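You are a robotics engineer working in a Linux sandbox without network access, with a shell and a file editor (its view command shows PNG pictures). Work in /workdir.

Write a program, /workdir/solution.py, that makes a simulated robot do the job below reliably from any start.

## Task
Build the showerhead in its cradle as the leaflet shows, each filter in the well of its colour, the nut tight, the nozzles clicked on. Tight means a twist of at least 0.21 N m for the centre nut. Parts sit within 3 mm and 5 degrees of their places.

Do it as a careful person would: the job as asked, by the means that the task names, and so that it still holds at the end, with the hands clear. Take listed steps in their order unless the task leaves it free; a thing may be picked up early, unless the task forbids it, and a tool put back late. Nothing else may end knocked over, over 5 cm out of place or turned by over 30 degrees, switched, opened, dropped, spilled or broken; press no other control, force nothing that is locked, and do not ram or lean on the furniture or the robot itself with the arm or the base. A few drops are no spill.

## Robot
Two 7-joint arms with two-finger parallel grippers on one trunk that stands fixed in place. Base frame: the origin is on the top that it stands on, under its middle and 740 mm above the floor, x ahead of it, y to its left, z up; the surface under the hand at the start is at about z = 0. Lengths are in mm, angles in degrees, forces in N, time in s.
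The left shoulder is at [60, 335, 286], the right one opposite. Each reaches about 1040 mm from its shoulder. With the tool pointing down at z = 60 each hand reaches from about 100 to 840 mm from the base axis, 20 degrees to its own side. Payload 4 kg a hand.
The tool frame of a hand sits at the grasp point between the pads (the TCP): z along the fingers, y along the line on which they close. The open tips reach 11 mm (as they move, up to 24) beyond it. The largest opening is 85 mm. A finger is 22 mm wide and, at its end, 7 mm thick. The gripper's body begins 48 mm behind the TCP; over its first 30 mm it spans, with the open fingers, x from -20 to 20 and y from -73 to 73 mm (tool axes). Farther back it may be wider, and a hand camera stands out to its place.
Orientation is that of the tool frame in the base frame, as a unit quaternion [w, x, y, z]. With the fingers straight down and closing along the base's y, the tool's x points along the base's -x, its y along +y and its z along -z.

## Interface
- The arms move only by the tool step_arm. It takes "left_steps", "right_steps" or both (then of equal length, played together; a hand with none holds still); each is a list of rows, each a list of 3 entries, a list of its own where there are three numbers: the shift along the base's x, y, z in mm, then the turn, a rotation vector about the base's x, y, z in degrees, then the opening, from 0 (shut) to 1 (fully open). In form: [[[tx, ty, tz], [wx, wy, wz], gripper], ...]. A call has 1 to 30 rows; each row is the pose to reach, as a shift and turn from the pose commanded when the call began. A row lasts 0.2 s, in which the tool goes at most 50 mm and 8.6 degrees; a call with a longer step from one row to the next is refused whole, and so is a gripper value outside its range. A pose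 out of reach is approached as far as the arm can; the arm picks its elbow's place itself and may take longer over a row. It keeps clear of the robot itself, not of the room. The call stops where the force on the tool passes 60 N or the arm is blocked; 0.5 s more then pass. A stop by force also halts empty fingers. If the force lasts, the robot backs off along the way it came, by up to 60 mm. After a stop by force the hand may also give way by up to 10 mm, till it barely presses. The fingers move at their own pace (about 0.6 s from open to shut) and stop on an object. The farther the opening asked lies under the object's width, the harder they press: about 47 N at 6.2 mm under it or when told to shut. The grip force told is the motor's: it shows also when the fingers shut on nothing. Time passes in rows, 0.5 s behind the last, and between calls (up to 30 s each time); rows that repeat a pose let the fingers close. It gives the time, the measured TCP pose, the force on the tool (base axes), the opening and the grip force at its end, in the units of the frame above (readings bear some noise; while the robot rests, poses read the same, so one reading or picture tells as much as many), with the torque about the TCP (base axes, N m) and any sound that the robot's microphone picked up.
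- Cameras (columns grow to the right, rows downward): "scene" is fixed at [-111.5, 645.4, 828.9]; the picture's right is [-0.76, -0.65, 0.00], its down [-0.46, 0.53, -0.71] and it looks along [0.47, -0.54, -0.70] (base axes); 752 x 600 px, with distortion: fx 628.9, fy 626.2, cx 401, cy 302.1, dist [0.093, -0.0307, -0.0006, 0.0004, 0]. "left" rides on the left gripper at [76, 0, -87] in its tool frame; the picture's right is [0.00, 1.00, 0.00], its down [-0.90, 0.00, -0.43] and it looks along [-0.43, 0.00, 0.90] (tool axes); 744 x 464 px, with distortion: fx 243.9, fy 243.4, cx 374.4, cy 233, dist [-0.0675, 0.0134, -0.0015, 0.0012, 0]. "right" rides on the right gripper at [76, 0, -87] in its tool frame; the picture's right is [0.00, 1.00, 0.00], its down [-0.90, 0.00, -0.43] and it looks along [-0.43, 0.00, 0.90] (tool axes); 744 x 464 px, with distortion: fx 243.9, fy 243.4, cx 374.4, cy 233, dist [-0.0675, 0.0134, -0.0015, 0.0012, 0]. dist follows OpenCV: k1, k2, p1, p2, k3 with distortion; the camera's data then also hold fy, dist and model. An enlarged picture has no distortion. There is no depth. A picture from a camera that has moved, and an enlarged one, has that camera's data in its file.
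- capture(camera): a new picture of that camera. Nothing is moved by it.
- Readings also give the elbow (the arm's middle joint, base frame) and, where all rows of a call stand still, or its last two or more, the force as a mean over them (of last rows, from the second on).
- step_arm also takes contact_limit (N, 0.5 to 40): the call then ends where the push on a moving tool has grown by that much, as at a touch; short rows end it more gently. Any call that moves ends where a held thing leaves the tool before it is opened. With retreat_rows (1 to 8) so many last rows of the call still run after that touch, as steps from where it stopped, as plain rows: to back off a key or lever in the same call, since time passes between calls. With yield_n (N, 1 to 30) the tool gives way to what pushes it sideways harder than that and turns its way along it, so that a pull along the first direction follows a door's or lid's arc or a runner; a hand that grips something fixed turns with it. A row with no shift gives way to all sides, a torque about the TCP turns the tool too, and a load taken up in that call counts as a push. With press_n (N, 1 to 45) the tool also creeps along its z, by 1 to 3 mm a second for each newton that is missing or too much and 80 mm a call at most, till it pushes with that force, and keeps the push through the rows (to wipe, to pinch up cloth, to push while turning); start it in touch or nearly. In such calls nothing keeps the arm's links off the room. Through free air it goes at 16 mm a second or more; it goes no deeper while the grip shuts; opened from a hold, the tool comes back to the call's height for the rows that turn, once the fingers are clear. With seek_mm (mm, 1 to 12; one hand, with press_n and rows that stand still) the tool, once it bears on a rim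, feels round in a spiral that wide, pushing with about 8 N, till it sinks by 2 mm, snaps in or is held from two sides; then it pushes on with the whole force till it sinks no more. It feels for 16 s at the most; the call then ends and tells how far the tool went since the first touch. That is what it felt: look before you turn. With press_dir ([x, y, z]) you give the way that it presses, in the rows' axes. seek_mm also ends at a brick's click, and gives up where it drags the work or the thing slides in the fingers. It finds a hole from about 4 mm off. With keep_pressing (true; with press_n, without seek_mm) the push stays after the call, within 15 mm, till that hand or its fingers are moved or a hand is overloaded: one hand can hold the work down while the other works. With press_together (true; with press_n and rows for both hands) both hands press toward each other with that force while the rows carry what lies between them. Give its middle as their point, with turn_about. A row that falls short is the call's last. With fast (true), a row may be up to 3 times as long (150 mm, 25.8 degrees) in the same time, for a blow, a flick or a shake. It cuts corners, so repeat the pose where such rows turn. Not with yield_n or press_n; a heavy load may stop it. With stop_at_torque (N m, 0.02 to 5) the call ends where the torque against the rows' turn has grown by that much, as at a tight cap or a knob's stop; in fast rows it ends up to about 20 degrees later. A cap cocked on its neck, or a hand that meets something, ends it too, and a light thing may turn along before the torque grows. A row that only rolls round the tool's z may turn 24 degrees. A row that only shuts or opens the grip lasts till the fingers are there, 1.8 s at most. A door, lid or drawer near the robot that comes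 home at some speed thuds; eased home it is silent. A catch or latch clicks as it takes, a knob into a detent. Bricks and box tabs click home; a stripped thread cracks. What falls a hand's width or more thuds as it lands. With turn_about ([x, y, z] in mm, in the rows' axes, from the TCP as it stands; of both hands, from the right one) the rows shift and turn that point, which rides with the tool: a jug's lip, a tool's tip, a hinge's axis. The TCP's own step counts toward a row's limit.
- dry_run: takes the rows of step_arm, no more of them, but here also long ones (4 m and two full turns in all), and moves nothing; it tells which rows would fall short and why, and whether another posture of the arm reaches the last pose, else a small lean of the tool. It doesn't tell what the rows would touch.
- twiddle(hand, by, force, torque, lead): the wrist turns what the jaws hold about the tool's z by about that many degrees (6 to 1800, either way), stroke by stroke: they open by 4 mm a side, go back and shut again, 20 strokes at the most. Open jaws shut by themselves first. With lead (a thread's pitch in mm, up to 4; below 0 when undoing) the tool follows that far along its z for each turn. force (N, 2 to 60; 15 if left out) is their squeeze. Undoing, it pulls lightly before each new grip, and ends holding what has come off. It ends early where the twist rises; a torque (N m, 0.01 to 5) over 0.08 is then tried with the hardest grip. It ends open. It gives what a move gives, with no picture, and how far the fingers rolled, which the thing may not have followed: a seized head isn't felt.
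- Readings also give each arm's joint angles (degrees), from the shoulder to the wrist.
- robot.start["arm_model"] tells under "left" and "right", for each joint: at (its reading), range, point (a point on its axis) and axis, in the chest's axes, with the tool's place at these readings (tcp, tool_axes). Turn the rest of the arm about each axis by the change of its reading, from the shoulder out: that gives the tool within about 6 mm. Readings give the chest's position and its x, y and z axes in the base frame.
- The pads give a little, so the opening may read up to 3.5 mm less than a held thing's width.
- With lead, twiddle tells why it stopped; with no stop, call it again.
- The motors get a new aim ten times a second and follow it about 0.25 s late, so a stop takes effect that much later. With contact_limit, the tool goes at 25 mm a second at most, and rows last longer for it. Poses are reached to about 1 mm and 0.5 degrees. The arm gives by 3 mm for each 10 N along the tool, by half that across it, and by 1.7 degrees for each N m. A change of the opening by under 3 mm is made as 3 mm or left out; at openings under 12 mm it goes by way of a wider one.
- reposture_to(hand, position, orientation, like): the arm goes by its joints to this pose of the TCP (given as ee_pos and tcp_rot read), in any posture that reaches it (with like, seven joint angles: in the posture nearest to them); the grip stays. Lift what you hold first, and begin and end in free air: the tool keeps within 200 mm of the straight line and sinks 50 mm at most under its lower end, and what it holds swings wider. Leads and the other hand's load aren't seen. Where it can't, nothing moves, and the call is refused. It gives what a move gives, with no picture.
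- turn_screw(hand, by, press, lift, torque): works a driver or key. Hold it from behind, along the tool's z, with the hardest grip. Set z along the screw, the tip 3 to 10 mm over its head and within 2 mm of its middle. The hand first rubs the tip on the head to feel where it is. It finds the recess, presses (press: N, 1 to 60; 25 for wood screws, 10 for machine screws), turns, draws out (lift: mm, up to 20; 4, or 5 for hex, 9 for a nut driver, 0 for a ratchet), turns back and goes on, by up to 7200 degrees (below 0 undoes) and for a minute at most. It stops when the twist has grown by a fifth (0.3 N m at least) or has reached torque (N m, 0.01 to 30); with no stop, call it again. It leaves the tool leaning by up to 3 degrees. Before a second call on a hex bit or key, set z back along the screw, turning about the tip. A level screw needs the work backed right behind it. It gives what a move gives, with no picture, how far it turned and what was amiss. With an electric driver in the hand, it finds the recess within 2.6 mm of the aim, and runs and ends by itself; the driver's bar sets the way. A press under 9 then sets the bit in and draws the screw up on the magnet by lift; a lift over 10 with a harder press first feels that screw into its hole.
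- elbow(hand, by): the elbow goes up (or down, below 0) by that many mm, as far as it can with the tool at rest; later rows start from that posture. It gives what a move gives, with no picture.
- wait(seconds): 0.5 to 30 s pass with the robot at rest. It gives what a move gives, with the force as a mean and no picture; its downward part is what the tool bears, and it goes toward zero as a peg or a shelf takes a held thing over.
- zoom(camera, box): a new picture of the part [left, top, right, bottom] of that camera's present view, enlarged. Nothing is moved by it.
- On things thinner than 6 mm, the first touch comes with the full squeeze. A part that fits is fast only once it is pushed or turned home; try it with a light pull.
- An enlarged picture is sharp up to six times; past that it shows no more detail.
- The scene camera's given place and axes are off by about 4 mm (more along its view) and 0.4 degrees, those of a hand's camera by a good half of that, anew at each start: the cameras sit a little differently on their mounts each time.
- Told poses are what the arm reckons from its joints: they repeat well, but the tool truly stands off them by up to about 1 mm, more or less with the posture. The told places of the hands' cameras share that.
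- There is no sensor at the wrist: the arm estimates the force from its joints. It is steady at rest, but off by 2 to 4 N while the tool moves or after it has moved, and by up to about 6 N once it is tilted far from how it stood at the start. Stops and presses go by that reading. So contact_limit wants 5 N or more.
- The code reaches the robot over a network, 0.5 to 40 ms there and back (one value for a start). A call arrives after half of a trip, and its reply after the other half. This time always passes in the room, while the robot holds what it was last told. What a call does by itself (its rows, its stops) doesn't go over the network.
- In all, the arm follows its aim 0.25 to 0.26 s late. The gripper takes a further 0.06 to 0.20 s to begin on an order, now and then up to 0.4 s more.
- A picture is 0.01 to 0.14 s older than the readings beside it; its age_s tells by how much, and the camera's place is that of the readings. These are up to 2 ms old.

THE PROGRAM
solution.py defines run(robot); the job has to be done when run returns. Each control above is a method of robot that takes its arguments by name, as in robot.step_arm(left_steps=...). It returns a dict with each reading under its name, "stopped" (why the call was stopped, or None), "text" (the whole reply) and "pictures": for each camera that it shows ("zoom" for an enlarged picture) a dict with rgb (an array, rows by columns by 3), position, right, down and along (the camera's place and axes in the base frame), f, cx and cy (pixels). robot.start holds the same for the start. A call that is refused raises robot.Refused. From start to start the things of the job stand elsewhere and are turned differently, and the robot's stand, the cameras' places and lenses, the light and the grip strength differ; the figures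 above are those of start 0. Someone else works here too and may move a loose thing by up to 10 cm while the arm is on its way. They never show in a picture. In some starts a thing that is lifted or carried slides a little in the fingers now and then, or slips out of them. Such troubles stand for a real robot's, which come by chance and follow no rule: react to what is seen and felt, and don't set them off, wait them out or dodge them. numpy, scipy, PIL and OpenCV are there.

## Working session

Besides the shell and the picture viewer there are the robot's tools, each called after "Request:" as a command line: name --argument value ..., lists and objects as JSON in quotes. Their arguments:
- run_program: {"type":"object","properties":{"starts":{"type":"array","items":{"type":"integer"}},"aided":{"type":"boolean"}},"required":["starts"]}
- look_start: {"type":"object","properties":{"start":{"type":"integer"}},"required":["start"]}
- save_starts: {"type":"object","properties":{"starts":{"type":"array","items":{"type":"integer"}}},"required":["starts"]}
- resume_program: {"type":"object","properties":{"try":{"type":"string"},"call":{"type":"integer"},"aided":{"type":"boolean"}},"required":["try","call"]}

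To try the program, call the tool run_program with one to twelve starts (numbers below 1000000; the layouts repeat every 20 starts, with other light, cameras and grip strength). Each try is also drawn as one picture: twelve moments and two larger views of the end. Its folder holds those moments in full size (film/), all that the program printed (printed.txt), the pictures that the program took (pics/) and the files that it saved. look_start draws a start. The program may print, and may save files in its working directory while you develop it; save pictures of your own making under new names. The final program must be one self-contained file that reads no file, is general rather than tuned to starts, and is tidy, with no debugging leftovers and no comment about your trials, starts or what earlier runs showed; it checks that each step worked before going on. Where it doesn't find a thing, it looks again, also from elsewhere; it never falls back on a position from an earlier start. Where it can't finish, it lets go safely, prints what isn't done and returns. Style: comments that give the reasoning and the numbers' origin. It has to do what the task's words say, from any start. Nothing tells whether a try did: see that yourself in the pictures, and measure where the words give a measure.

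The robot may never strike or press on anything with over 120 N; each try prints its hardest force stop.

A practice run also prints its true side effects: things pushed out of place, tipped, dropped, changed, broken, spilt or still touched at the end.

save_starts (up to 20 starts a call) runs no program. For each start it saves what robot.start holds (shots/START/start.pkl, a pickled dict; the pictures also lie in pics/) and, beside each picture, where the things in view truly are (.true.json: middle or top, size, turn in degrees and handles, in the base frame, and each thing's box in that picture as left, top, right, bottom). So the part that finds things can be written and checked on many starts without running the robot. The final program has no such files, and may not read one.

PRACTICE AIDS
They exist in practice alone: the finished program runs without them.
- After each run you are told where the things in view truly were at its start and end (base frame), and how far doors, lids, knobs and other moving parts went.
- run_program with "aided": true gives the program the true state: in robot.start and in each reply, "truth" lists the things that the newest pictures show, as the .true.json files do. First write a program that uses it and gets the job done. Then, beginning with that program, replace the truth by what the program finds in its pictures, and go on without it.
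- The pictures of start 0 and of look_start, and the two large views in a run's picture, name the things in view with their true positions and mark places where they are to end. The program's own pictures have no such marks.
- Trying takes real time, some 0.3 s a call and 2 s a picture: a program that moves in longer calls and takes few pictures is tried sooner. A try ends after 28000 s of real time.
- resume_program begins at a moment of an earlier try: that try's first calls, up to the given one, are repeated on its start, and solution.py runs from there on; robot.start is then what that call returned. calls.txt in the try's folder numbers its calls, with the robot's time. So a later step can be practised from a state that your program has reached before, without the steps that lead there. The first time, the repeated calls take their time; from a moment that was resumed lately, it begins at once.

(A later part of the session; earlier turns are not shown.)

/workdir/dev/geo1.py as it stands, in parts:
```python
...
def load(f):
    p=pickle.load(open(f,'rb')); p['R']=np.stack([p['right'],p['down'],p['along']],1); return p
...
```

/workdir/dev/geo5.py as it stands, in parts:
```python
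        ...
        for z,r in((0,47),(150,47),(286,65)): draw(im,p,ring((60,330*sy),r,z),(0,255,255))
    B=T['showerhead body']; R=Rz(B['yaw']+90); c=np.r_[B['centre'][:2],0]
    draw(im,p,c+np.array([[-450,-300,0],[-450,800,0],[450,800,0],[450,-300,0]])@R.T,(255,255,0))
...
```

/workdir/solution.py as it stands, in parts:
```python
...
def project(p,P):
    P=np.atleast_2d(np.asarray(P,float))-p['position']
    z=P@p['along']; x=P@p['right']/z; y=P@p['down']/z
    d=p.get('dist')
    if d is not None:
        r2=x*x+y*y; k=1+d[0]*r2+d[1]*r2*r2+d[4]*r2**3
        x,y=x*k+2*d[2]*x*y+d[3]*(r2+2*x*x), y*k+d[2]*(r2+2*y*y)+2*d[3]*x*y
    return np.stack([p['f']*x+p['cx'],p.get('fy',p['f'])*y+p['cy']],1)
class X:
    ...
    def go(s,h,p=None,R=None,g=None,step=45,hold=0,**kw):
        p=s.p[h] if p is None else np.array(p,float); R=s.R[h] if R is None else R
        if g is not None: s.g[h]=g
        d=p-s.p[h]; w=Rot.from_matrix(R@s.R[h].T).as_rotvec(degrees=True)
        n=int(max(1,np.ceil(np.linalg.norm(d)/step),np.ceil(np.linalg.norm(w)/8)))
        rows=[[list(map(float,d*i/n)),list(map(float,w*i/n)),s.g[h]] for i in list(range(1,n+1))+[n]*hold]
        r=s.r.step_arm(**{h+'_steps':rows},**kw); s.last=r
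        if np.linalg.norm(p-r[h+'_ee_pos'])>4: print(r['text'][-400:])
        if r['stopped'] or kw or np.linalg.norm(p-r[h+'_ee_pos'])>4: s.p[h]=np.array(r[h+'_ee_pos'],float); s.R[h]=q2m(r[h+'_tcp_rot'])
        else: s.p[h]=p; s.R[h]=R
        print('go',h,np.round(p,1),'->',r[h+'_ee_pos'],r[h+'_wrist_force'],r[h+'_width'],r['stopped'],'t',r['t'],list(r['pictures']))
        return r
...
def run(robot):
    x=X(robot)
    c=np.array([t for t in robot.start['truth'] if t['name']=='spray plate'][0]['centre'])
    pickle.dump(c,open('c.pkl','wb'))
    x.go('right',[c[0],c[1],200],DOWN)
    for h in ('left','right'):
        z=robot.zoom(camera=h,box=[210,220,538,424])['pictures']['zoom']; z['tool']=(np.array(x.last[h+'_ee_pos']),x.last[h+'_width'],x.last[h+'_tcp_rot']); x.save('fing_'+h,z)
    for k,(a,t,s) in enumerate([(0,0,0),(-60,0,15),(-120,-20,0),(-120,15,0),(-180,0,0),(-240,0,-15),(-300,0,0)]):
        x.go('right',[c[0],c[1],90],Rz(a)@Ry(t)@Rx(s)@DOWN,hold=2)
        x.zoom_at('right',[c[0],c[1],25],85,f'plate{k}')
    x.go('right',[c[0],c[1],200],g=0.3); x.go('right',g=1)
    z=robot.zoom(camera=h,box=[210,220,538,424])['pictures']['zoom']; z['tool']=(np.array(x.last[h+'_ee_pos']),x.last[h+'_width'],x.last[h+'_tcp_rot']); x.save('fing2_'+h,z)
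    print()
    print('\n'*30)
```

View /tmp/a.png

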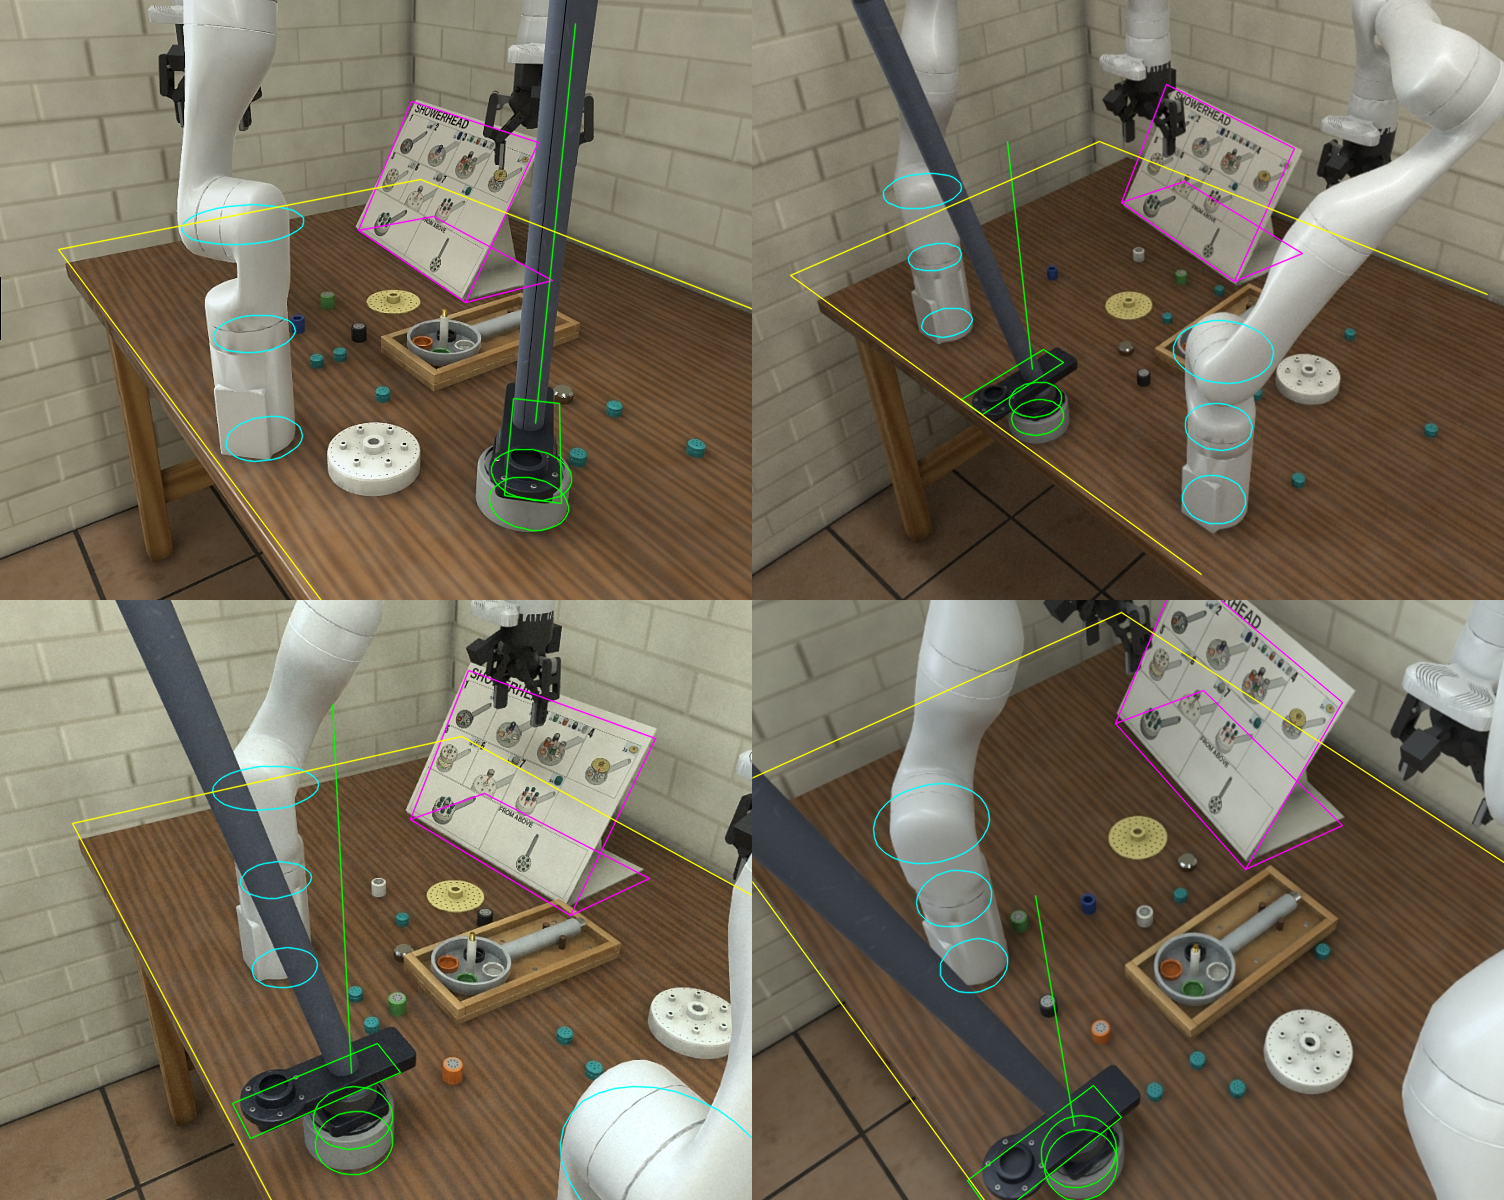

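```bash
mkdir -p /workdir/dev/src; cd /workdir/dev/src; cat > 1_base.py <<'EOF'
"""Builds the showerhead in its cradle in the leaflet's order: post seal, four filters, diffuser
disc, spray plate, centre nut, six nozzles.

Every part is a turned shape of known size, so one enlarged picture from a hand camera gives its
whole pose: the shape's edges are fitted to the picture's. The same fit finds a part on the table,
measures it between the fingers just before it goes in, and checks it on its seat afterwards.

Lengths are in mm, angles in degrees, forces in N; poses are in the base frame unless said otherwise.
"""
import itertools
from dataclasses import dataclass

import cv2
import numpy as np
from scipy.spatial.transform import Rotation

UP = np.array([0.0, 0.0, 1.0])


class Setback(Exception):
    """A step did not work out; the part it was about is looked for and tried again."""


# ---------------------------------------------------------------------------------- geometry

def norm(vectors):
    return np.linalg.norm(vectors, axis=-1)


def unit(vectors):
    return vectors / np.maximum(norm(vectors), 1e-9)[..., None]


def turn(x=0.0, y=0.0, z=0.0):
    """The matrix of a rotation vector."""
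    return cv2.Rodrigues(np.radians([float(x), float(y), float(z)]))[0]


def turn_vector(matrix):
    return Rotation.from_matrix(matrix).as_rotvec(degrees=True)


def wrap(angle, period=360.0):
    return (angle + period / 2) % period - period / 2


def bearing(vector):
    return float(np.degrees(np.arctan2(vector[1], vector[0])))


def polar(radius, angle, z=0.0):
    return np.array([radius * np.cos(np.radians(angle)), radius * np.sin(np.radians(angle)), z])


def grid(*ranges):
    return np.stack(np.meshgrid(*ranges, indexing="ij"), -1).reshape(-1, len(ranges)).astype(float)


def span(reach, step):
    """Values a step apart from -reach to reach, with zero among them."""
    count = int(round(reach / step))
    return np.arange(-count, count + 1) * float(step)


class Pose:
    """A frame: its origin, and its axes as the columns of a matrix."""

    def __init__(self, at=(0, 0, 0), axes=None):
        self.at = np.array(at, float)
        self.axes = np.eye(3) if axes is None else np.array(axes, float)

    def __matmul__(self, other):
        return Pose(self.to_world(other.at), self.axes @ other.axes)

    def inverse(self):
        return Pose(-self.at @ self.axes, self.axes.T)

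    def to_world(self, points):
        return np.asarray(points, float) @ self.axes.T + self.at

    def to_local(self, points):
        return (np.asarray(points, float) - self.at) @ self.axes

    def shifted(self, shift):
        return Pose(self.at + shift, self.axes)

    def turned(self, matrix, about):
        return Pose(about + matrix @ (self.at - about), matrix @ self.axes)

    @property
    def yaw(self):
        return bearing(self.axes[:, 0])

    @property
    def tilt(self):
        return float(np.degrees(np.arccos(np.clip(self.axes[2, 2], -1, 1))))


EOF
cat > 2_shapes.py <<'EOF'
# ------------------------------------------------------------------------------------ shapes

class Shape:
    """Turned solids with round dark marks on them. The origin is in the middle of the underside.

    solids: (profile, centre) pairs; a profile is a closed outline of (radius, height) corners.
    marks: (centre, radius) pairs. period: the turn about z after which the shape looks the same.
    """
    CELL = 0.1  # grain of the cross-sections that lines of sight are tested against

    def __init__(self, solids, marks=(), period=None):
        self.solids = [(np.array(profile, float), np.array(centre, float)) for profile, centre in solids]
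        self.marks = np.array([centre for centre, _ in marks]).reshape(-1, 3)
        self.period = period
        self.radius, self.height = self.solids[0][0].max(0)
        self.middle = UP * self.height / 2
        rings = [(centre + UP * z, r, False) for profile, centre in self.solids for r, z in profile if r > 0]
        rings += [(centre, radius, True) for centre, radius in marks]
        points, tangents, on_mark = [], [], []
        for centre, radius, is_mark in rings:
            angles = np.linspace(0, 2 * np.pi, int(np.clip(5 * radius, 8, 150)), endpoint=False)
            outward = np.stack([np.cos(angles), np.sin(angles), 0 * angles], 1)
            points.append(centre + radius * outward)
            tangents.append(np.cross(UP, outward))
            on_mark.append(np.full(len(angles), is_mark))
        self.points, self.tangents, self.on_mark = map(np.concatenate, (points, tangents, on_mark))
        self.sections = [self._section(profile) for profile, _ in self.solids]

    def _section(self, profile):
        """The filled profile, pared by 0.2 mm so that no edge is hidden by its own faces."""
        corners = np.round(profile / self.CELL).astype(np.int32) + [0, 4]
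        filled = np.zeros(corners.max(0)[::-1] + 5, np.uint8)
        cv2.fillPoly(filled, [corners], 1)
        return cv2.erode(filled, np.ones((5, 5), np.uint8)).astype(bool)

    def hides(self, points, eye):
        """Which of the points the shape hides from the eye (all in the shape's own frame)."""
        ways = unit(eye - points)
        bound = np.hypot(self.radius, self.height / 2)
        first = np.maximum(((self.middle - points) * ways).sum(1) - bound, 0)
        steps = first[:, None] + np.r_[0.5, 1.0, np.arange(1.6, 2 * bound, 1.2)]
        probes = (points[:, None] + steps[..., None] * ways[:, None]).astype(np.float32)
        hidden = np.zeros(len(points), bool)
        for (_, centre), section in zip(self.solids, self.sections):
            r = np.hypot(probes[..., 0] - centre[0], probes[..., 1] - centre[1]) / self.CELL + 0.5
            z = (probes[..., 2] - centre[2]) / self.CELL + 4.5
            rows, columns = section.shape
            hidden |= section[z.clip(0, rows - 1).astype(int), r.clip(0, columns - 1).astype(int)].any(1)
        return hidden

    def edges(self, eye, with_marks):
        """Points and tangents of the edges seen from the eye, with the outlines of the outer wall."""
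        keep = ~self.on_mark | with_marks
        points, tangents = [self.points[keep]], [self.tangents[keep]]
        profile, away = self.solids[0][0], norm(eye[:2])
        wall = profile[profile[:, 0] == self.radius, 1]
        if away > 1.5 * self.radius:
            heights = np.arange(wall.min() + 1, wall.max(), 1.5)[:, None] * UP
            for side in (-1, 1):
                angle = bearing(eye) + side * np.degrees(np.arccos(self.radius / away))
                points.append(polar(self.radius, angle) + heights)
                tangents.append(np.tile(UP, (len(heights), 1)))
        points, tangents = np.concatenate(points), np.concatenate(tangents)
        seen = ~self.hides(points, eye)
        return points[seen], tangents[seen]


def circle_of_marks(count, radius, z, size):
    return [(polar(radius, 360 * i / count, z), size) for i in range(count)]


# The kit's dimensions, measured in close pictures of each part.
AXIS = (0, 0, 0)
FILTER = Shape([([(0, 0), (9, 0), (10.8, 0), (12, 1.2), (12, 22.8), (10.8, 24), (9, 24), (0, 24)], AXIS)],
               circle_of_marks(8, 5.5, 24, 1.0) + circle_of_marks(8, 5.5, 0, 1.0), period=45)
SEAL = Shape([([(6.5, 1), (7.5, 0), (10.4, 0), (11, 0.6), (11, 23.4), (10.4, 24), (7.5, 24), (6.5, 23)], AXIS)])
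NOZZLE = Shape([([(0, 8), (4.7, 8), (4.7, 0.7), (5.5, 0), (9.5, 0), (10, 0.5), (10, 7.5), (10, 13), (8, 15),
                  (0, 15)], AXIS)], circle_of_marks(6, 5, 15, 0.9) + [(UP * 15, 0.9)], period=60)
NUT = Shape([([(0, 13), (4.2, 13), (4.2, 1), (5.2, 0), (13.5, 0), (14, 0.5), (14, 13.5), (11.5, 16), (0, 16)], AXIS)])
DIFFUSER = Shape([([(6.5, 0), (47, 0), (47, 3), (12, 3), (12, 15), (11, 16), (7.5, 16), (6.5, 15)], AXIS)])
SPIGOT_CIRCLE, PLATE_FACE = 36.0, 24.0
SPIGOTS = [polar(SPIGOT_CIRCLE, 60 * i, PLATE_FACE) for i in range(6)]
PLATE = Shape([([(6.5, 20), (52, 20), (52, 0), (55, 0), (55, 22), (53, 24), (13, 24), (13, 34), (12, 35), (7.5, 35),
                 (6.5, 34)], AXIS)] + [([(0, 0), (4.5, -1), (4.5, 6), (3.5, 7), (0, 7)], at) for at in SPIGOTS],
              circle_of_marks(6, SPIGOT_CIRCLE, 31, 2.3) + circle_of_marks(36, 50, 24, 0.8)
              + circle_of_marks(12, 20, 24, 0.8), period=60)
# The body's frame has x along the handle; its heights count from the table that the cradle stands on.
WELL_CIRCLE, BOWL_FLOOR, BOWL_RIM, POST_TOP = 32.0, 17.0, 38.0, 83.0
WELLS = [polar(WELL_CIRCLE, 45 + 90 * i, BOWL_FLOOR) for i in range(4)]
BODY = Shape([([(0, 12), (50, 12), (55, 24), (55, 38), (51.2, 38), (50, 36.8), (50, 17), (6, 17), (6, 71), (5, 72),
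                (4, 72), (4, 82), (3, 83), (0, 83)], AXIS)]
             + [([(12.6, -1), (15.5, -1), (15.5, 9.6), (13.7, 9.6), (12.6, 8.7)], at) for at in WELLS], period=90)


EOF
cat > 3_vision.py <<'EOF'
# ---------------------------------------------------------------------------------- pictures

def tip_reach(opening):
    """How far the finger tips stand beyond the TCP: they swing on 57 mm links, 11 when open, 24 when shut."""
    return min(24.0, float(np.sqrt(57.15 ** 2 - (opening / 2 - 5) ** 2)) - 32.1)


class Shot:
    """A picture with its camera. For a hand's camera also the tool's pose and the fingers' opening."""

    def __init__(self, picture, correction=Pose(), tool=None, opening=85.0):
        self.rgb = np.ascontiguousarray(picture["rgb"][..., :3], np.uint8)
        self.camera = told_camera(picture) @ correction
        self.focal = np.array([picture["f"], picture.get("fy", picture["f"])], float)
        self.centre = np.array([picture["cx"], picture["cy"]], float)
        self.distortion = picture.get("dist")
        self.size = np.array(self.rgb.shape[1::-1])
        self.tool, self.opening = tool, opening
        # In logarithms a contrast is the same in light and shade; the 25 keeps the grain of black down.
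        self.tones = np.log(self.rgb.astype(np.float32) + 25)
        self._blurred = {}

    def project(self, points):
        local = self.camera.to_local(points)
        flat = local[..., :2] / np.maximum(local[..., 2:], 1.0)
        if self.distortion is not None:
            k1, k2, p1, p2, k3 = self.distortion
            x, y = flat[..., 0].clip(-3, 3), flat[..., 1].clip(-3, 3)
            r2 = x * x + y * y
            radial = 1 + r2 * (k1 + r2 * (k2 + r2 * k3))
            flat = np.stack([x * radial + 2 * p1 * x * y + p2 * (r2 + 2 * x * x),
                             y * radial + 2 * p2 * x * y + p1 * (r2 + 2 * y * y)], -1)
        return flat * self.focal + self.centre

    def scale(self, point):
        """Pixels for a millimetre at that point."""
        return self.focal[0] / max(self.camera.to_local(point)[2], 20.0)

    def blurred(self, sigma):
        sigma = round(float(sigma), 1)
        if sigma not in self._blurred:
            self._blurred[sigma] = cv2.GaussianBlur(self.tones, (0, 0), sigma)
        return self._blurred[sigma]

    def colours(self, points):
        return sample(self.rgb, self.project(points)).astype(float)

    def shows(self, points):
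        """Which points lie in the frame and not behind the camera's own gripper."""
        pixels = self.project(points)
        seen = ((pixels > 3) & (pixels < self.size - 4)).all(-1)
        if self.tool is None:
            return seen
        eye, local = self.tool.to_local(self.camera.at), self.tool.to_local(points)
        half, tip = self.opening / 2, tip_reach(self.opening)
        # Where the line of sight crosses planes of the tool's x, it must miss pads, links and palm.
        for x in (28.0, 19.0, 11.0, 0.0, -11.0):
            share = (eye[0] - x) / np.maximum(eye[0] - local[..., 0], 1e-6)
            y = abs(eye[1] + share * (local[..., 1] - eye[1]))
            z = eye[2] + share * (local[..., 2] - eye[2])
            blocked = z < -53
            if abs(x) < 20:
                blocked |= (z < tip - 34) & (y > np.interp(z, [-70, tip - 44], [5, half - 2]))
            if abs(x) < 12:
                blocked |= (z < tip + 0.5) & (y > half - 0.4) & (y < half + 15)
            seen &= ~(blocked & (share < 1))
        return seen

    def normals(self, points, tangents):
        """The pixels of edge points, and the unit vectors across the edges there."""
        pixels = self.project(points)
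        along = unit(self.project(points + 0.01 * tangents) - pixels)
        return pixels, along[..., ::-1] * [1, -1]


def told_camera(picture):
    axes = np.stack([picture["right"], picture["down"], picture["along"]], 1)
    return Pose(picture["position"], Rotation.from_matrix(axes).as_matrix())


def sample(image, pixels):
    """The image at fractional pixels; the array of pixels may have any shape."""
    flat = pixels.reshape(-1, 2).astype(np.float32)
    padded = np.resize(flat, (len(flat) // 1024 + 1, 1024, 2))  # remap limits the sides of its map
    values = cv2.remap(image, padded, None, cv2.INTER_LINEAR, borderMode=cv2.BORDER_REPLICATE)
    return values.reshape((-1,) + image.shape[2:])[:len(flat)].reshape(pixels.shape[:-1] + image.shape[2:])


# ------------------------------------------------------------------------ fitting shapes to edges

def edge_scores(shot, points, tangents, shifts, sigma):
    """For each shift of the edge points, how well they lie on the picture's edges (0 to 1)."""
    _, across = shot.normals(points, tangents)
    pixels = shot.project(points + shifts[:, None])
    image, step = shot.blurred(0.6 * sigma), 1.3 * sigma * across
    side = step[:, ::-1] * [1, -1]
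    contrast = norm(sample(image, pixels + step) - sample(image, pixels - step))
    contrast -= norm(sample(image, pixels + side) - sample(image, pixels - side))
    return np.tanh(contrast.clip(0) / 0.25).mean(1)


def nearest_edges(shot, points, tangents, reach):
    """The picture's edge across each point, within reach pixels: its place, normal and trust (0 to 1)."""
    pixels, across = shot.normals(points, tangents)
    offsets = span(reach + 1.5, 0.5)
    line = pixels[:, None] + offsets[:, None] * across[:, None]
    side = (across[:, ::-1] * [1, -1])[:, None]
    tones = sum(sample(shot.blurred(1.0), line + k * side) for k in (-2, 0, 2)) / 3
    slope = norm(tones[:, 4:] - tones[:, :-4])
    before, here, after, offsets = slope[:, :-2], slope[:, 1:-1], slope[:, 2:], offsets[3:-3]
    peaks = here * ((here >= before) & (here > after))
    best = np.arange(len(points)), (np.sqrt(peaks) * np.exp(-(offsets / reach) ** 2)).argmax(1)
    bend = np.minimum(before[best] - 2 * here[best] + after[best], -1e-6)
    offset = offsets[best[1]] + (0.25 * (before[best] - after[best]) / bend).clip(-0.5, 0.5)
    return pixels + offset[:, None] * across, across, ((peaks[best] - 0.02) / 0.06).clip(0, 1)


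def settle(shot, points, tangents, pose, pivot, slack, reach):
    """Moves a pose until its edge points lie on the picture's edges (robust Gauss-Newton).

    slack: how far the pose is expected to be off, as shifts along and turns about the base's axes.
    Returns the pose and, for each point, how well an edge bears it out (0 to 1).
    """
    pivot, change = pose.to_world(pivot), np.zeros(6)
    prior = np.diag(1 / np.square(slack))
    for pixels_out in (reach, reach, 0.7 * reach, 0.5 * reach, 0.35 * reach, 0, 0):
        pixels_out = max(pixels_out, 2.0)
        world = pose.to_world(points)
        found, across, trust = nearest_edges(shot, world, tangents @ pose.axes.T, pixels_out)
        pixels = shot.project(world)
        miss = ((found - pixels) * across).sum(1)
        motions = list(np.eye(3)) + [np.radians(np.cross(axis, world - pivot)) for axis in np.eye(3)]
        rates = np.stack([((shot.project(world + 0.01 * m) - pixels) * across).sum(1) / 0.01 for m in motions], 1)
        step = np.zeros(6)
        for _ in range(3):
            # Neighbouring points err alike, so each counts as a tenth of a one-pixel reading.
            weights = 0.1 * trust / (1 + ((miss - rates @ step) / (0.35 * pixels_out)) ** 2)
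            step = np.linalg.solve(rates.T @ (weights[:, None] * rates) + prior,
                                   rates.T @ (weights * miss) - prior @ change)
        pose = pose.turned(turn(*step[3:]), pivot).shifted(step[:3])
        pivot, change = pivot + step[:3], change + step
    return pose, trust * (abs(miss - rates @ step) < 1.3)


@dataclass
class Fit:
    pose: Pose
    quality: float  # the share of the shape's visible edges that the picture bears out


def visible_edges(shot, shape, pose, with_marks, others=()):
    """The edges (in the shape's frame) that neither it, the gripper nor other (shape, pose) pairs hide."""
    points, tangents = shape.edges(pose.to_local(shot.camera.at), with_marks)
    world = pose.to_world(points)
    seen = shot.shows(world)
    for other, place in others:
        seen[seen] = ~other.hides(place.to_local(world[seen]), place.to_local(shot.camera.at))
    return points[seen], tangents[seen]


def best_shift(shot, shape, poses, shifts, grain, others=(), with_marks=False):
    """The best of the poses, each tried at each of the shifts, which lie about grain mm apart."""
    best = (-1.0, poses[0])
    for pose in poses:
        points, tangents = visible_edges(shot, shape, pose, with_marks, others)
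        if len(points) < 30:
            continue
        thin = slice(None, None, len(points) // 300 + 1)
        sigma = max(1.0, 0.55 * grain * shot.scale(pose.at))
        scores = edge_scores(shot, pose.to_world(points[thin]), tangents[thin] @ pose.axes.T, shifts, sigma)
        if scores.max() > best[0]:
            best = (scores.max(), pose.shifted(shifts[scores.argmax()]))
    return best[1]


def best_spin(shot, shape, pose):
    """Turns a shape about its own axis until its marks fall on the darkest spots."""
    poses = [pose @ Pose(axes=turn(z=angle)) for angle in span(shape.period / 2, 0.5)]
    pixels = shot.project(np.array([candidate.to_world(shape.marks) for candidate in poses]))
    return poses[sample(shot.blurred(0.5 * shot.scale(pose.at)), pixels).sum((1, 2)).argmin()]


def fit_shape(shot, shape, poses, shifts, slack, others=()):
    """Finds a shape near one of the poses: a search over the shifts, a finer one, then least squares."""
    pose = best_shift(shot, shape, poses, shifts, 1.2, others)
    sight = unit(pose.to_world(shape.middle) - shot.camera.at)
    sideways = unit(np.cross(sight, shot.camera.axes[:, 1]))
    fine = grid(span(1.2, 0.3), span(1.2, 0.3), span(min(slack[2], 3), 1.5))
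    pose = best_shift(shot, shape, [pose], fine @ [sideways, np.cross(sight, sideways), sight], 0.3, others)
    support = np.zeros(1)
    for with_marks in (False, True):
        if with_marks and len(shape.marks):
            pose = best_spin(shot, shape, pose)
        points, tangents = visible_edges(shot, shape, pose, with_marks, others)
        if len(points) < 30:
            return Fit(pose, 0.0)
        pose, support = settle(shot, points, tangents, pose, shape.middle, slack, 0.55 * shot.scale(pose.at))
    return Fit(pose, float(support.mean()))


def pad_edges(opening):
    """Straight edges of the two open pads in the tool frame: 22 mm wide, 37 mm long, 1.9 mm of rubber on 5 of metal."""
    face, tip = opening / 2, tip_reach(opening) + 0.15
    root = tip - 37
    lines = [((-10.8, face, root + 3), (-10.8, face, tip - 6)), ((-6, face, tip), (6, face, tip)),
             ((10.65, face + 1.87, root + 3), (10.65, face + 1.87, tip - 6)),
             ((10.65, face + 6.95, root + 3), (10.65, face + 6.95, tip - 6)),
             ((10.65, face + 2.6, root), (10.65, face + 6.2, root))]
    lines = [np.array(line) * [1, side, 1] for line in lines for side in (1, -1)]
    return (np.concatenate([np.linspace(a, b, 16) for a, b in lines]),
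            np.concatenate([np.tile(unit(b - a), (16, 1)) for a, b in lines]))


def fit_pads(shot):
    """Where the picture shows the tool to be, by its pads."""
    points, tangents = pad_edges(shot.opening)
    pose = shot.tool
    for reach, grain in ((9, 1.0), (1.5, 0.3)):  # a camera may sit several mm off its mount
        shifts = grid(*[span(reach, grain)] * 3) @ shot.camera.axes.T
        sigma = max(1.0, 0.55 * grain * shot.scale(pose.at))
        pose = pose.shifted(shifts[edge_scores(shot, pose.to_world(points), tangents @ pose.axes.T, shifts, sigma).argmax()])
    pose, support = settle(shot, points, tangents, pose, UP * 5, [5, 5, 5, 0.2, 0.2, 0.2], 3)
    return Fit(pose, float(support.mean()))


EOF
cat > 5_arm.py <<'EOF'
# -------------------------------------------------------------------------------------- arms

FULL_OPENING = 85.0
TOOL_DOWN = np.diag([1.0, -1.0, -1.0])
# A hand camera's right, down and along in the tool frame: it looks 25.5 degrees in toward the fingers.
CAMERA_AXES = turn(y=-25.48) @ turn(z=90)
WRIST_LENGTH = 310.0  # from the TCP back to the wrist's middle (arm model)
# Shoulder to wrist: links of 421 and 314 mm with the elbow bent by 2 to 145 degrees, less a margin.
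WRIST_RANGE = (252.0, 722.0)


def tool_axes(heading, lean=0.0):
    """Fingers down, the camera toward the heading; with a lean the hand tips toward its camera."""
    return turn(z=heading) @ turn(y=lean) @ TOOL_DOWN


def heading_of(tool):
    return bearing(tool.axes[:, 1]) + 90


def lean_of(tool):
    return float(np.degrees(np.arctan2(-tool.axes[2, 0], -tool.axes[2, 2])))


class Arm:
    """One arm with its gripper and camera, moved by absolute poses."""

    def __init__(self, robot, side):
        self.robot, self.side, self.reply = robot, side, robot.start
        chest = Pose(robot.start["chest position"], np.transpose(robot.start["chest axes"]))
        self.shoulder = chest.to_world(robot.start["arm_model"][side]["point"][1])
        self.aim = self.measured()  # the pose last commanded, which the rows of a call count from
        self.opening = FULL_OPENING
        self.mount = Pose(self.aim.to_local(robot.start["pictures"][side]["position"]), CAMERA_AXES)
        self.correction = Pose()  # from the camera's told pose to its true one

    def read(self, name):
        return self.reply[f"{self.side}_{name}"]

    def measured(self):
        w, x, y, z = self.read("tcp_rot")
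        return Pose(self.read("ee_pos"), Rotation.from_quat([x, y, z, w]).as_matrix())

    # Pictures

    def shot(self, picture):
        tool = told_camera(picture) @ self.mount.inverse()
        return Shot(picture, self.correction, tool, self.read("width"))

    def look(self):
        return self.shot(self.robot.capture(camera=self.side)["pictures"][self.side])

    def zoom(self, point, radius):
        """An enlarged picture of the ball of that radius round the point."""
        view = self.shot(self.robot.start["pictures"][self.side])
        view.camera = self.measured() @ self.mount @ self.correction
        pixels = view.project(point + radius * unit(grid(*[(-1, 0, 1)] * 3)))
        half = np.minimum(max(1 / 6, *(np.ptp(pixels, axis=0) / view.size)), 1) * view.size / 2  # sharp to 6 times
        middle = np.clip((pixels.min(0) + pixels.max(0)) / 2, half, view.size - half)
        box = [int(round(value)) for value in (*(middle - half), *(middle + half))]
        return self.shot(self.robot.zoom(camera=self.side, box=box)["pictures"]["zoom"])

    def calibrate(self):
        """Finds how the camera truly sits, from where it sees the open pads. Tells whether that worked."""
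        self.correction = Pose()
        shot = self.shot(self.robot.zoom(camera=self.side, box=self._pad_box())["pictures"]["zoom"])
        fit = fit_pads(shot)
        if fit.quality > 0.6:
            self.correction = shot.camera.inverse() @ shot.tool @ fit.pose.inverse() @ shot.camera
        return fit.quality > 0.6

    def _pad_box(self):
        view = self.shot(self.robot.start["pictures"][self.side])
        pixels = view.project(view.tool.to_world(pad_edges(FULL_OPENING)[0]))
        corners = np.clip([pixels.min(0) - 30, pixels.max(0) + 30], 0, view.size)
        return [int(value) for value in corners.ravel()]

    # Paths

    def twist(self, tool):
        """The hand's heading against the way the arm points; the last joint is in its middle at 0."""
        return wrap(heading_of(tool) - bearing(tool.to_world(-UP * WRIST_LENGTH) - self.shoulder))

    def wrist_distance(self, tool):
        return norm(tool.to_world(-UP * WRIST_LENGTH) - self.shoulder)

    def path(self, goals, step=40.0):
        """Poses one row apart through the goals; the hand turns the way that keeps its last joint in range."""
        poses, here = [], self.aim
        last_joint = self.read("joint angles")[6]
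        twist = last_joint + wrap(self.twist(here) - last_joint)
        for goal in goals:
            swing = wrap(heading_of(goal) - heading_of(here))
            new_twist = twist + swing + wrap(self.twist(goal) - twist - swing)
            if abs(new_twist) > 185 and abs(new_twist) > abs(twist) - 5 and (abs(swing) > 5 or abs(new_twist) > 215):
                swing, new_twist = (angle - 360 * np.sign(new_twist) for angle in (swing, new_twist))
            rest = turn_vector((turn(z=swing) @ here.axes).T @ goal.axes)
            count = int(max(norm(goal.at - here.at) / step, np.hypot(swing, norm(rest)) / 7.5)) + 1
            for share in np.arange(1, count + 1) / count:
                poses.append(Pose(here.at + share * (goal.at - here.at),
                                  turn(z=share * swing) @ here.axes @ turn(*(share * rest))))
            here, twist = goal, new_twist
        return poses

    def rows(self, poses):
        rows, last = [], np.zeros(3)
        for pose in poses:
            vector = turn_vector(pose.axes @ self.aim.axes.T)
            last = min((vector + 360 * k * unit(vector) for k in (-1, 0, 1)), key=lambda v: norm(v - last))
            rows.append([(pose.at - self.aim.at).tolist(), last.tolist(), self.opening / FULL_OPENING])
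        return rows

    def reaches(self, poses):
        thinned = poses[::-(len(poses) // 30 + 1)][::-1]
        try:
            return "fall short" not in self.robot.dry_run(**{f"{self.side}_steps": self.rows(thinned)})["text"]
        except self.robot.Refused:
            return False

    # Motion

    def play(self, poses, **options):
        """One call of step_arm. Returns why it was stopped, if it was."""
        self.reply = self.robot.step_arm(**{f"{self.side}_steps": self.rows(poses)}, **options)
        self.aim, now = poses[-1], self.measured()
        astray = norm(now.at - self.aim.at) > 3 or norm(turn_vector(now.axes @ self.aim.axes.T)) > 1.5
        if self.reply["stopped"] or astray or "press_n" in options:
            self.aim = now
        return self.reply["stopped"]

    def follow(self, poses):
        """Moves through free air; anything that stops the hand or keeps it short is a setback."""
        for first in range(0, len(poses), 22):  # 22 rows turn by less than half a turn
            goal = poses[first:first + 22][-1]
            stopped = self.play(poses[first:first + 22])
            now = self.measured()
            if stopped or norm(now.at - goal.at) > 8 or norm(turn_vector(now.axes @ goal.axes.T)) > 4:
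                raise Setback(stopped or f"the {self.side} arm fell short")
            # Readings scatter round the commanded pose, so leaning toward them takes out any drift.
            drift = turn(*(0.3 * turn_vector(now.axes @ self.aim.axes.T)))
            self.aim = Pose(self.aim.at + 0.3 * (now.at - self.aim.at), drift @ self.aim.axes)

    def move(self, *goals, step=40.0):
        self.follow(self.path(goals, step))

    def move_exactly(self, goal, step=10.0):
        """A move ends up to 1 mm off, and differently each time: repeats it until it is close."""
        for _ in range(5):
            self.move(goal, step=step)
            if norm((self.measured().at - goal.at)[:2]) < 0.35:
                break

    def touch(self, goal, force, step=3.0):
        """Moves toward the goal until the push has grown by the force. Tells whether it has."""
        return bool(self.play(self.path([goal], max(step, norm(goal.at - self.aim.at) / 28)), contact_limit=force))

    def set_opening(self, opening):
        self.opening = float(opening)
        self.play([self.aim, self.aim])


EOF
cat > ../t1.py <<'EOF'
import pickle, time
LOG=open('log.txt','w')
def log(*a): print(*a,file=LOG,flush=True)
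def show(shot,shape,fit,name,others=()):
    im=shot.rgb.copy(); pts,_=visible_edges(shot,shape,fit.pose,True,others)
    for u in shot.project(fit.pose.to_world(pts)): cv2.circle(im,tuple(int(v) for v in u*16),12,(255,0,0),-1,cv2.LINE_AA,4)
    cv2.imwrite(name+'.png',im[...,::-1]); shot._blurred={}
    pickle.dump({k:(v if not isinstance(v,Pose) else (v.at,v.axes)) for k,v in shot.__dict__.items() if k!='tones'}|{'fit':(fit.pose.at,fit.pose.axes)},open(name+'.pkl','wb'))
    log(name,fit.pose.at.round(2),'tilt %.1f yaw %.1f q %.2f'%(fit.pose.tilt,fit.pose.yaw,fit.quality))
def tail(a):
    t=a.reply['text'].split('\n'); log('   t',a.reply['t'],a.read('ee_pos'),a.read('wrist_force'),a.read('torque'),a.read('width'),a.read('grasp_force'),[l for l in t if not l.startswith(('left','right','chest','t:','stops'))])
def run(robot):
    T=robot.start['truth']; A={h:Arm(robot,h) for h in('left','right')}
    for a in A.values():
        log(a.calibrate(),a.correction.at.round(2),turn_vector(a.correction.axes).round(2))
    park={'left':Pose([330,420,330],tool_axes(60)),'right':Pose([330,-420,330],tool_axes(60))}
    for h,a in A.items(): a.move(park[h])
    B=[t for t in T if t['name']=='showerhead body'][0]
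    body=Pose(np.r_[B['centre'][:2],0]-polar(74.3,B['yaw']+90),turn(z=B['yaw']+90))
    placed=[]; cur=None
    def P(n,i=0): return np.r_[[t for t in T if t['name']==n][i]['centre'][:2],0]
    jobs=[('seal',SEAL,P('post seal'),12,20.5,UP*17,83)]+[(n,FILTER,P(n+' filter'),13,0,WELLS[i],27) for i,n in enumerate(['carbon','citrus','mineral','cotton'])]
    jobs+=[('diff',DIFFUSER,P('diffuser disc'),5.5,0,UP*41,83),('plate',PLATE,P('spray plate'),26,0,UP*38,63),('nut',NUT,P('centre nut'),3,0,UP*73,83)]+[(f'noz{i}',NOZZLE,P('nozzle',i),3,0,None,69) for i in range(6)]
    for n,shape,p,tipz,op,seat,entry in jobs:
        h='left' if (p[1]>body.at[1] and norm((p-A['left'].shoulder)[:2])>255) or norm((p-A['right'].shoulder)[:2])<255 else 'right'
        if cur and cur!=h: A[cur].move(A[cur].aim.shifted(UP*100),park[cur])
        cur=h; a=A[h]; hd=-90 if h=='left' else 90
        if n=='noz1' or abs(p[1]-body.at[1])<130: hd=0
        a.opening=44
        a.move(Pose(p+UP*150,tool_axes(hd)),Pose(p+UP*(tipz+24+45),tool_axes(hd)))
        s=a.zoom(p+shape.middle,shape.radius+14); t0=time.time()
        f=fit_shape(s,shape,[Pose(p)],grid(span(6,1),span(6,1),[0]),[9,9,3,.3,.3,9]); show(s,shape,f,n+'_0pre'); log('  truth',p,'time',round(time.time()-t0,2))
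        a.move_exactly(Pose(np.r_[f.pose.at[:2],tipz+24],tool_axes(hd)),15); a.set_opening(op); tail(a)
        if n=='plate': hd+=wrap(body.yaw+30-f.pose.yaw,60)
        if seat is None: tgt=plate.to_world(SPIGOTS[int(n[3])])
        else: tgt=body.to_world(seat)
        if shape in(FILTER,NOZZLE):
            hd=bearing(tgt-body.at)
            if abs(a.twist(Pose(tgt,tool_axes(hd))))>150: hd+=180
        if shape is NUT: hd=bearing(tgt-a.shoulder)
        off=-polar(95,hd) if shape in(PLATE,DIFFUSER) else -polar(45,hd)
        a.move(Pose(np.r_[a.aim.at[:2],150],a.aim.axes),Pose(np.r_[(body.at+off)[:2],150],tool_axes(hd)))
        s=a.zoom(a.aim.at-UP*(24+tipz)+shape.middle,shape.radius+10)
        f=fit_shape(s,shape,[Pose(s.tool.at-UP*(24+tipz))],grid(span(3,1),span(3,1),[0]),[9,9,3,5,5,9]); show(s,shape,f,n+'_1held')
        grip=s.tool.inverse()@f.pose; log('  grip',grip.at.round(2),grip.axes[:,2].round(3))
        s=a.zoom(body.at+UP*45,66)
        if shape in(NUT,NOZZLE):
            f2=fit_shape(s,PLATE,[plate],grid(span(3,1),span(3,1),[0]),[9,9,3,1,1,9],placed+[(shape,f.pose)]); show(s,PLATE,f2,n+'_2plate',placed+[(shape,f.pose)]); plate=f2.pose
            tgt=plate.to_world(SPIGOTS[int(n[3])] if seat is None else UP*35)
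        else:
            f2=fit_shape(s,BODY,[body],grid(span(3,1),span(3,1),[0]),[9,9,3,.5,.5,3],placed+[(shape,f.pose)]); show(s,BODY,f2,n+'_2body',placed+[(shape,f.pose)]); body=f2.pose
            tgt=body.to_world(seat)
        R=tool_axes(hd); tool=lambda z: Pose(np.r_[tgt[:2],z]-R@grip.at,R)
        a.move(Pose(np.r_[tool(0).at[:2],150],R)); a.move_exactly(tool(entry+3)); tail(a); log('  tgt',tgt.round(2),tool(0).at.round(2))
        a.touch(tool(tgt[2]-6),8); tail(a); log('  bottom at',(a.measured()@grip).at.round(2))
        if shape is NUT:
            for k in range(5):
                a.reply=robot.twiddle(hand=h,by=720,force=20,torque=0.3,lead=2); a.aim=a.measured(); tail(a); log(a.read('joint angles'))
                s=a.zoom(tgt+UP*10,28); f=fit_shape(s,NUT,[Pose(tgt)],grid([0],[0],np.arange(-2,12)),[1,1,3,1,1,9]); show(s,NUT,f,f'nut_tw{k}')
                if a.reply['stopped']: break
        elif shape is NOZZLE:
            for F in(15,30,45):
                a.play([a.aim]*4,press_n=F); tail(a)
                if 'click' in a.reply['text']: break
        if shape is not NUT: a.set_opening(a.read('width')+5); tail(a)
        a.move(a.aim.shifted(UP*25),step=10); a.opening=60 if shape not in (SEAL,FILTER) else a.opening
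        a.move(Pose(np.r_[a.aim.at[:2],140],a.aim.axes))
        s=a.zoom(tgt+shape.middle,shape.radius+12); o=placed+([(BODY,body)] if shape not in(NUT,NOZZLE) else [])
        f=fit_shape(s,shape,[Pose(tgt)],grid(span(2,1),span(2,1),span(3,1)),[9,9,3,3,3,9],o); show(s,shape,f,n+'_3set',o)
        if n=='plate': plate=f.pose; placed=[]
        else: placed.append((shape,f.pose))
    a.move(a.aim.shifted(UP*100))
EOF
cd /workdir; cat dev/src/[1-5]*.py dev/t1.py > solution.py
```

```text
(no output)
```

Request:
run_program --starts '[11]' --aided true

```text
start 11: the program crashed; ended at 4 s after 3 calls; force stops 0; side effects: none; picture: runs/007_start11/film.png
truly, at the start (base frame, mm): post seal middle [238.0, 161.0, 12.0], turned 156.0 degrees; cotton filter middle [406.0, 225.0, 12.0], turned -58.0 degrees; carbon filter middle [383.0, 172.0, 12.0], turned 121.0 degrees; citrus filter middle [222.0, -178.0, 12.0], turned 163.0 degrees; mineral filter middle [163.0, 50.0, 12.0], turned 20.0 degrees; diffuser disc middle [298.0, 265.0, 8.0], turned 3.0 degrees; spray plate middle [375.0, -249.0, 18.0], turned 67.0 degrees; nozzle middle [244.0, -354.0, 8.0], turned 40.0 degrees; nozzle middle [119.0, -198.0, 8.0], turned -29.0 degrees; nozzle middle [218.0, 16.0, 8.0], turned 140.0 degrees; nozzle middle [187.0, -67.0, 8.0], turned -123.0 degrees; nozzle middle [241.0, -231.0, 8.0], turned 98.0 degrees; nozzle middle [189.0, -249.0, 8.0], turned 66.0 degrees; centre nut middle [397.0, 77.0, 8.0], turned -32.0 degrees; hose clips box middle [760.0, -580.0, 35.0], turned -86.0 degrees; showerhead body middle [394.0, -50.0, 48.0], turned -90.0 degrees
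truly, at the end (base frame, mm): post seal middle [238.0, 161.0, 12.0], turned 156.0 degrees; cotton filter middle [406.0, 225.0, 12.0], turned -58.0 degrees; carbon filter middle [383.0, 172.0, 12.0], turned 121.0 degrees; citrus filter middle [222.0, -178.0, 12.0], turned 163.0 degrees; mineral filter middle [163.0, 50.0, 12.0], turned 20.0 degrees; diffuser disc middle [298.0, 265.0, 8.0], turned 3.0 degrees; spray plate middle [375.0, -249.0, 18.0], turned 67.0 degrees; nozzle middle [244.0, -354.0, 8.0], turned 40.0 degrees; nozzle middle [119.0, -198.0, 8.0], turned -29.0 degrees; nozzle middle [218.0, 16.0, 8.0], turned 140.0 degrees; nozzle middle [187.0, -67.0, 8.0], turned -123.0 degrees; nozzle middle [241.0, -231.0, 8.0], turned 98.0 degrees; nozzle middle [189.0, -249.0, 8.0], turned 66.0 degrees; centre nut middle [397.0, 77.0, 8.0], turned -32.0 degrees; hose clips box middle [760.0, -580.0, 35.0], turned -86.0 degrees; shower leaflet middle [690.0, 219.0, 133.0], turned -99.0 degrees
Traceback (most recent call last):
  File "solution.py", line 595, in run
    for h,a in A.items(): a.move(park[h])
                          ~~~~~~^^^^^^^^^
  File "solution.py", line 561, in move
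    self.follow(self.path(goals, step))
    ~~~~~~~~~~~^^^^^^^^^^^^^^^^^^^^^^^^
  File "solution.py", line 555, in follow
    raise Setback(stopped or f"the {self.side} arm fell short")
<run_path>.Setback: the left arm fell short
```

```bash
cd /workdir/runs; cat $(ls -d * | tail -1)/log.txt | cut -c1-330
```

```text
True [ 0.64  0.64 -2.04] [-0.01  0.13  0.28]
True [ 1.88 -2.54 -3.33] [-0.01  0.07  0.11]
```

```bash
cd /workdir; cat > dev/proxy.py <<'EOF'
import pickle, time
CALLS=open('trace.txt','w')
class Proxy:
    def __init__(s,r): s._r=r; s.start=r.start; s.Refused=r.Refused; s.n=0
    def __getattr__(s,name):
        f=getattr(s._r,name)
        def call(**kw):
            r=f(**kw); s.n+=1
            h=kw.get('hand') or ('left' if 'left_steps' in kw else 'right' if 'right_steps' in kw else None)
            a={k:(v if not k.endswith('steps') else (len(v),np.round(v[-1][0],1).tolist(),np.round(v[-1][1],1).tolist(),round(v[-1][2]*85,1))) for k,v in kw.items()}
            extra=[l for l in r['text'].split('\n') if not l.startswith(('left_','right_','chest','t:','stops so')) and 'joints allow' not in l] if name not in('zoom','capture') else ''
            print(s.n,name,a,'->',*([r.get('t')]+[r.get(h+'_'+k) for k in('ee_pos','wrist_force','width','grasp_force','joint angles')] if h and 't' in r else []),extra,file=CALLS,flush=True)
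            return r
        return call
_run=run
def run(robot): _run(Proxy(robot))
EOF
cat dev/src/[1-5]*.py dev/t1.py dev/proxy.py > solution.py; cat > /tmp/t.py <<'EOF'
exec(''.join(open(f'/workdir/dev/src/{f}').read() for f in['1_base.py','2_shapes.py','3_vision.py','5_arm.py']))
import pickle,types
r=types.SimpleNamespace(start=pickle.load(open('/workdir/shots/11/start.pkl','rb')))
a=Arm(r,'left'); P=a.path([Pose([330,420,330],tool_axes(60))]); print(len(P),[np.round(x[1]) for x in a.rows(P)][::4],heading_of(a.aim),a.twist(a.aim),a.read('joint angles'), [round(a.wrist_distance(p)) for p in P])
EOF
python3 /tmp/t.py
```

```text
17 [array([ 0.,  0., -7.]), array([  0.,   0., -35.]), array([  0.,   0., -64.]), array([ -0.,  -0., -92.]), array([  -0.,   -0., -120.])] 180.0 -144.27478203933492 [24.0, 25.3, -19.0, 65.0, 8.0, 90.9, 138.8] [607, 591, 577, 563, 549, 536, 524, 513, 502, 492, 484, 476, 469, 463, 458, 455, 452]
```

Request:
run_program --starts '[11]' --aided true

```text
start 11: the program crashed; ended at 4 s after 3 calls; force stops 0; side effects: none; picture: runs/008_start11/film.png
truly, at the start (base frame, mm): post seal middle [238.0, 161.0, 12.0], turned 156.0 degrees; cotton filter middle [406.0, 225.0, 12.0], turned -58.0 degrees; carbon filter middle [383.0, 172.0, 12.0], turned 121.0 degrees; citrus filter middle [222.0, -178.0, 12.0], turned 163.0 degrees; mineral filter middle [163.0, 50.0, 12.0], turned 20.0 degrees; diffuser disc middle [298.0, 265.0, 8.0], turned 3.0 degrees; spray plate middle [375.0, -249.0, 18.0], turned 67.0 degrees; nozzle middle [244.0, -354.0, 8.0], turned 40.0 degrees; nozzle middle [119.0, -198.0, 8.0], turned -29.0 degrees; nozzle middle [218.0, 16.0, 8.0], turned 140.0 degrees; nozzle middle [187.0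, -67.0, 8.0], turned -123.0 degrees; nozzle middle [241.0, -231.0, 8.0], turned 98.0 degrees; nozzle middle [189.0, -249.0, 8.0], turned 66.0 degrees; centre nut middle [397.0, 77.0, 8.0], turned -32.0 degrees; hose clips box middle [760.0, -580.0, 35.0], turned -86.0 degrees; showerhead body middle [394.0, -50.0, 48.0], turned -90.0 degrees
truly, at the end (base frame, mm): post seal middle [238.0, 161.0, 12.0], turned 156.0 degrees; cotton filter middle [406.0, 225.0, 12.0], turned -58.0 degrees; carbon filter middle [383.0, 172.0, 12.0], turned 121.0 degrees; citrus filter middle [222.0, -178.0, 12.0], turned 163.0 degrees; mineral filter middle [163.0, 50.0, 12.0], turned 20.0 degrees; diffuser disc middle [298.0, 265.0, 8.0], turned 3.0 degrees; spray plate middle [375.0, -249.0, 18.0], turned 67.0 degrees; nozzle middle [244.0, -354.0, 8.0], turned 40.0 degrees; nozzle middle [119.0, -198.0, 8.0], turned -29.0 degrees; nozzle middle [218.0, 16.0, 8.0], turned 140.0 degrees; nozzle middle [187.0, -67.0, 8.0], turned -123.0 degrees; nozzle middle [241.0, -231.0, 8.0], turned 98.0 degrees; nozzle middle [189.0, -249.0, 8.0], turned 66.0 degrees; centre nut middle [397.0, 77.0, 8.0], turned -32.0 degrees; hose clips box middle [760.0, -580.0, 35.0], turned -86.0 degrees; shower leaflet middle [690.0, 219.0, 133.0], turned -99.0 degrees
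Traceback (most recent call last):
  File "solution.py", line 666, in run
    def run(robot): _run(Proxy(robot))
                    ~~~~^^^^^^^^^^^^^^
  File "solution.py", line 595, in run
    for h,a in A.items(): a.move(park[h])
                          ~~~~~~^^^^^^^^^
  File "solution.py", line 561, in move
    self.follow(self.path(goals, step))
    ~~~~~~~~~~~^^^^^^^^^^^^^^^^^^^^^^^^
  File "solution.py", line 555, in follow
    raise Setback(stopped or f"the {self.side} arm fell short")
<run_path>.Setback: the left arm fell short
```

```bash
cd /workdir/runs; tail -5 $(ls -d * | tail -1)/trace.txt | cut -c1-600
```

```text
1 zoom {'camera': 'left', 'box': [207, 244, 543, 388]} -> 
2 zoom {'camera': 'right', 'box': [203, 243, 538, 387]} -> 
3 step_arm {'left_steps': (17, [-127.2, 369.2, -33.6], [-0.0, -0.0, -120.0], 85.0)} -> 4.3 [375.3, 287.3, 341.8] [0.4, 1.4, 1.8] 85.3 0.2 [-37.5, 59.9, -128.5, 98.1, 50.2, 117.3, 175.2] ['left hand out of reach, approached as far as the arm can: row 11 (row 11: joint 6, 7 at its end (1 is at the shoulder); short by 3.0 mm and 1.0 degrees)']
```

```bash
cd /workdir; python3 - <<'EOF'
f='dev/src/5_arm.py'; s=open(f).read()
s=s.replace('''        self.shoulder = chest.to_world(robot.start["arm_model"][side]["point"][1])
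''','''        model = robot.start["arm_model"][side]
        self.shoulder = chest.to_world(model["point"][1])
        # The arms are mirror images: their last joints count opposite ways round.
        self.sense = np.sign(np.subtract(model["point"][6], model["tcp"]) @ model["axis"][6])
''')
s=s.replace('last_joint = self.read("joint angles")[6]','last_joint = self.sense * self.read("joint angles")[6]')
open(f,'w').write(s)
EOF
sed -i "s/park={'left':Pose(\[330,420,330\],tool_axes(60))/park={'left':Pose([330,420,330],tool_axes(-60))/" dev/t1.py
cat dev/src/[1-5]*.py dev/t1.py dev/proxy.py > solution.py
```

```text
(no output)
```

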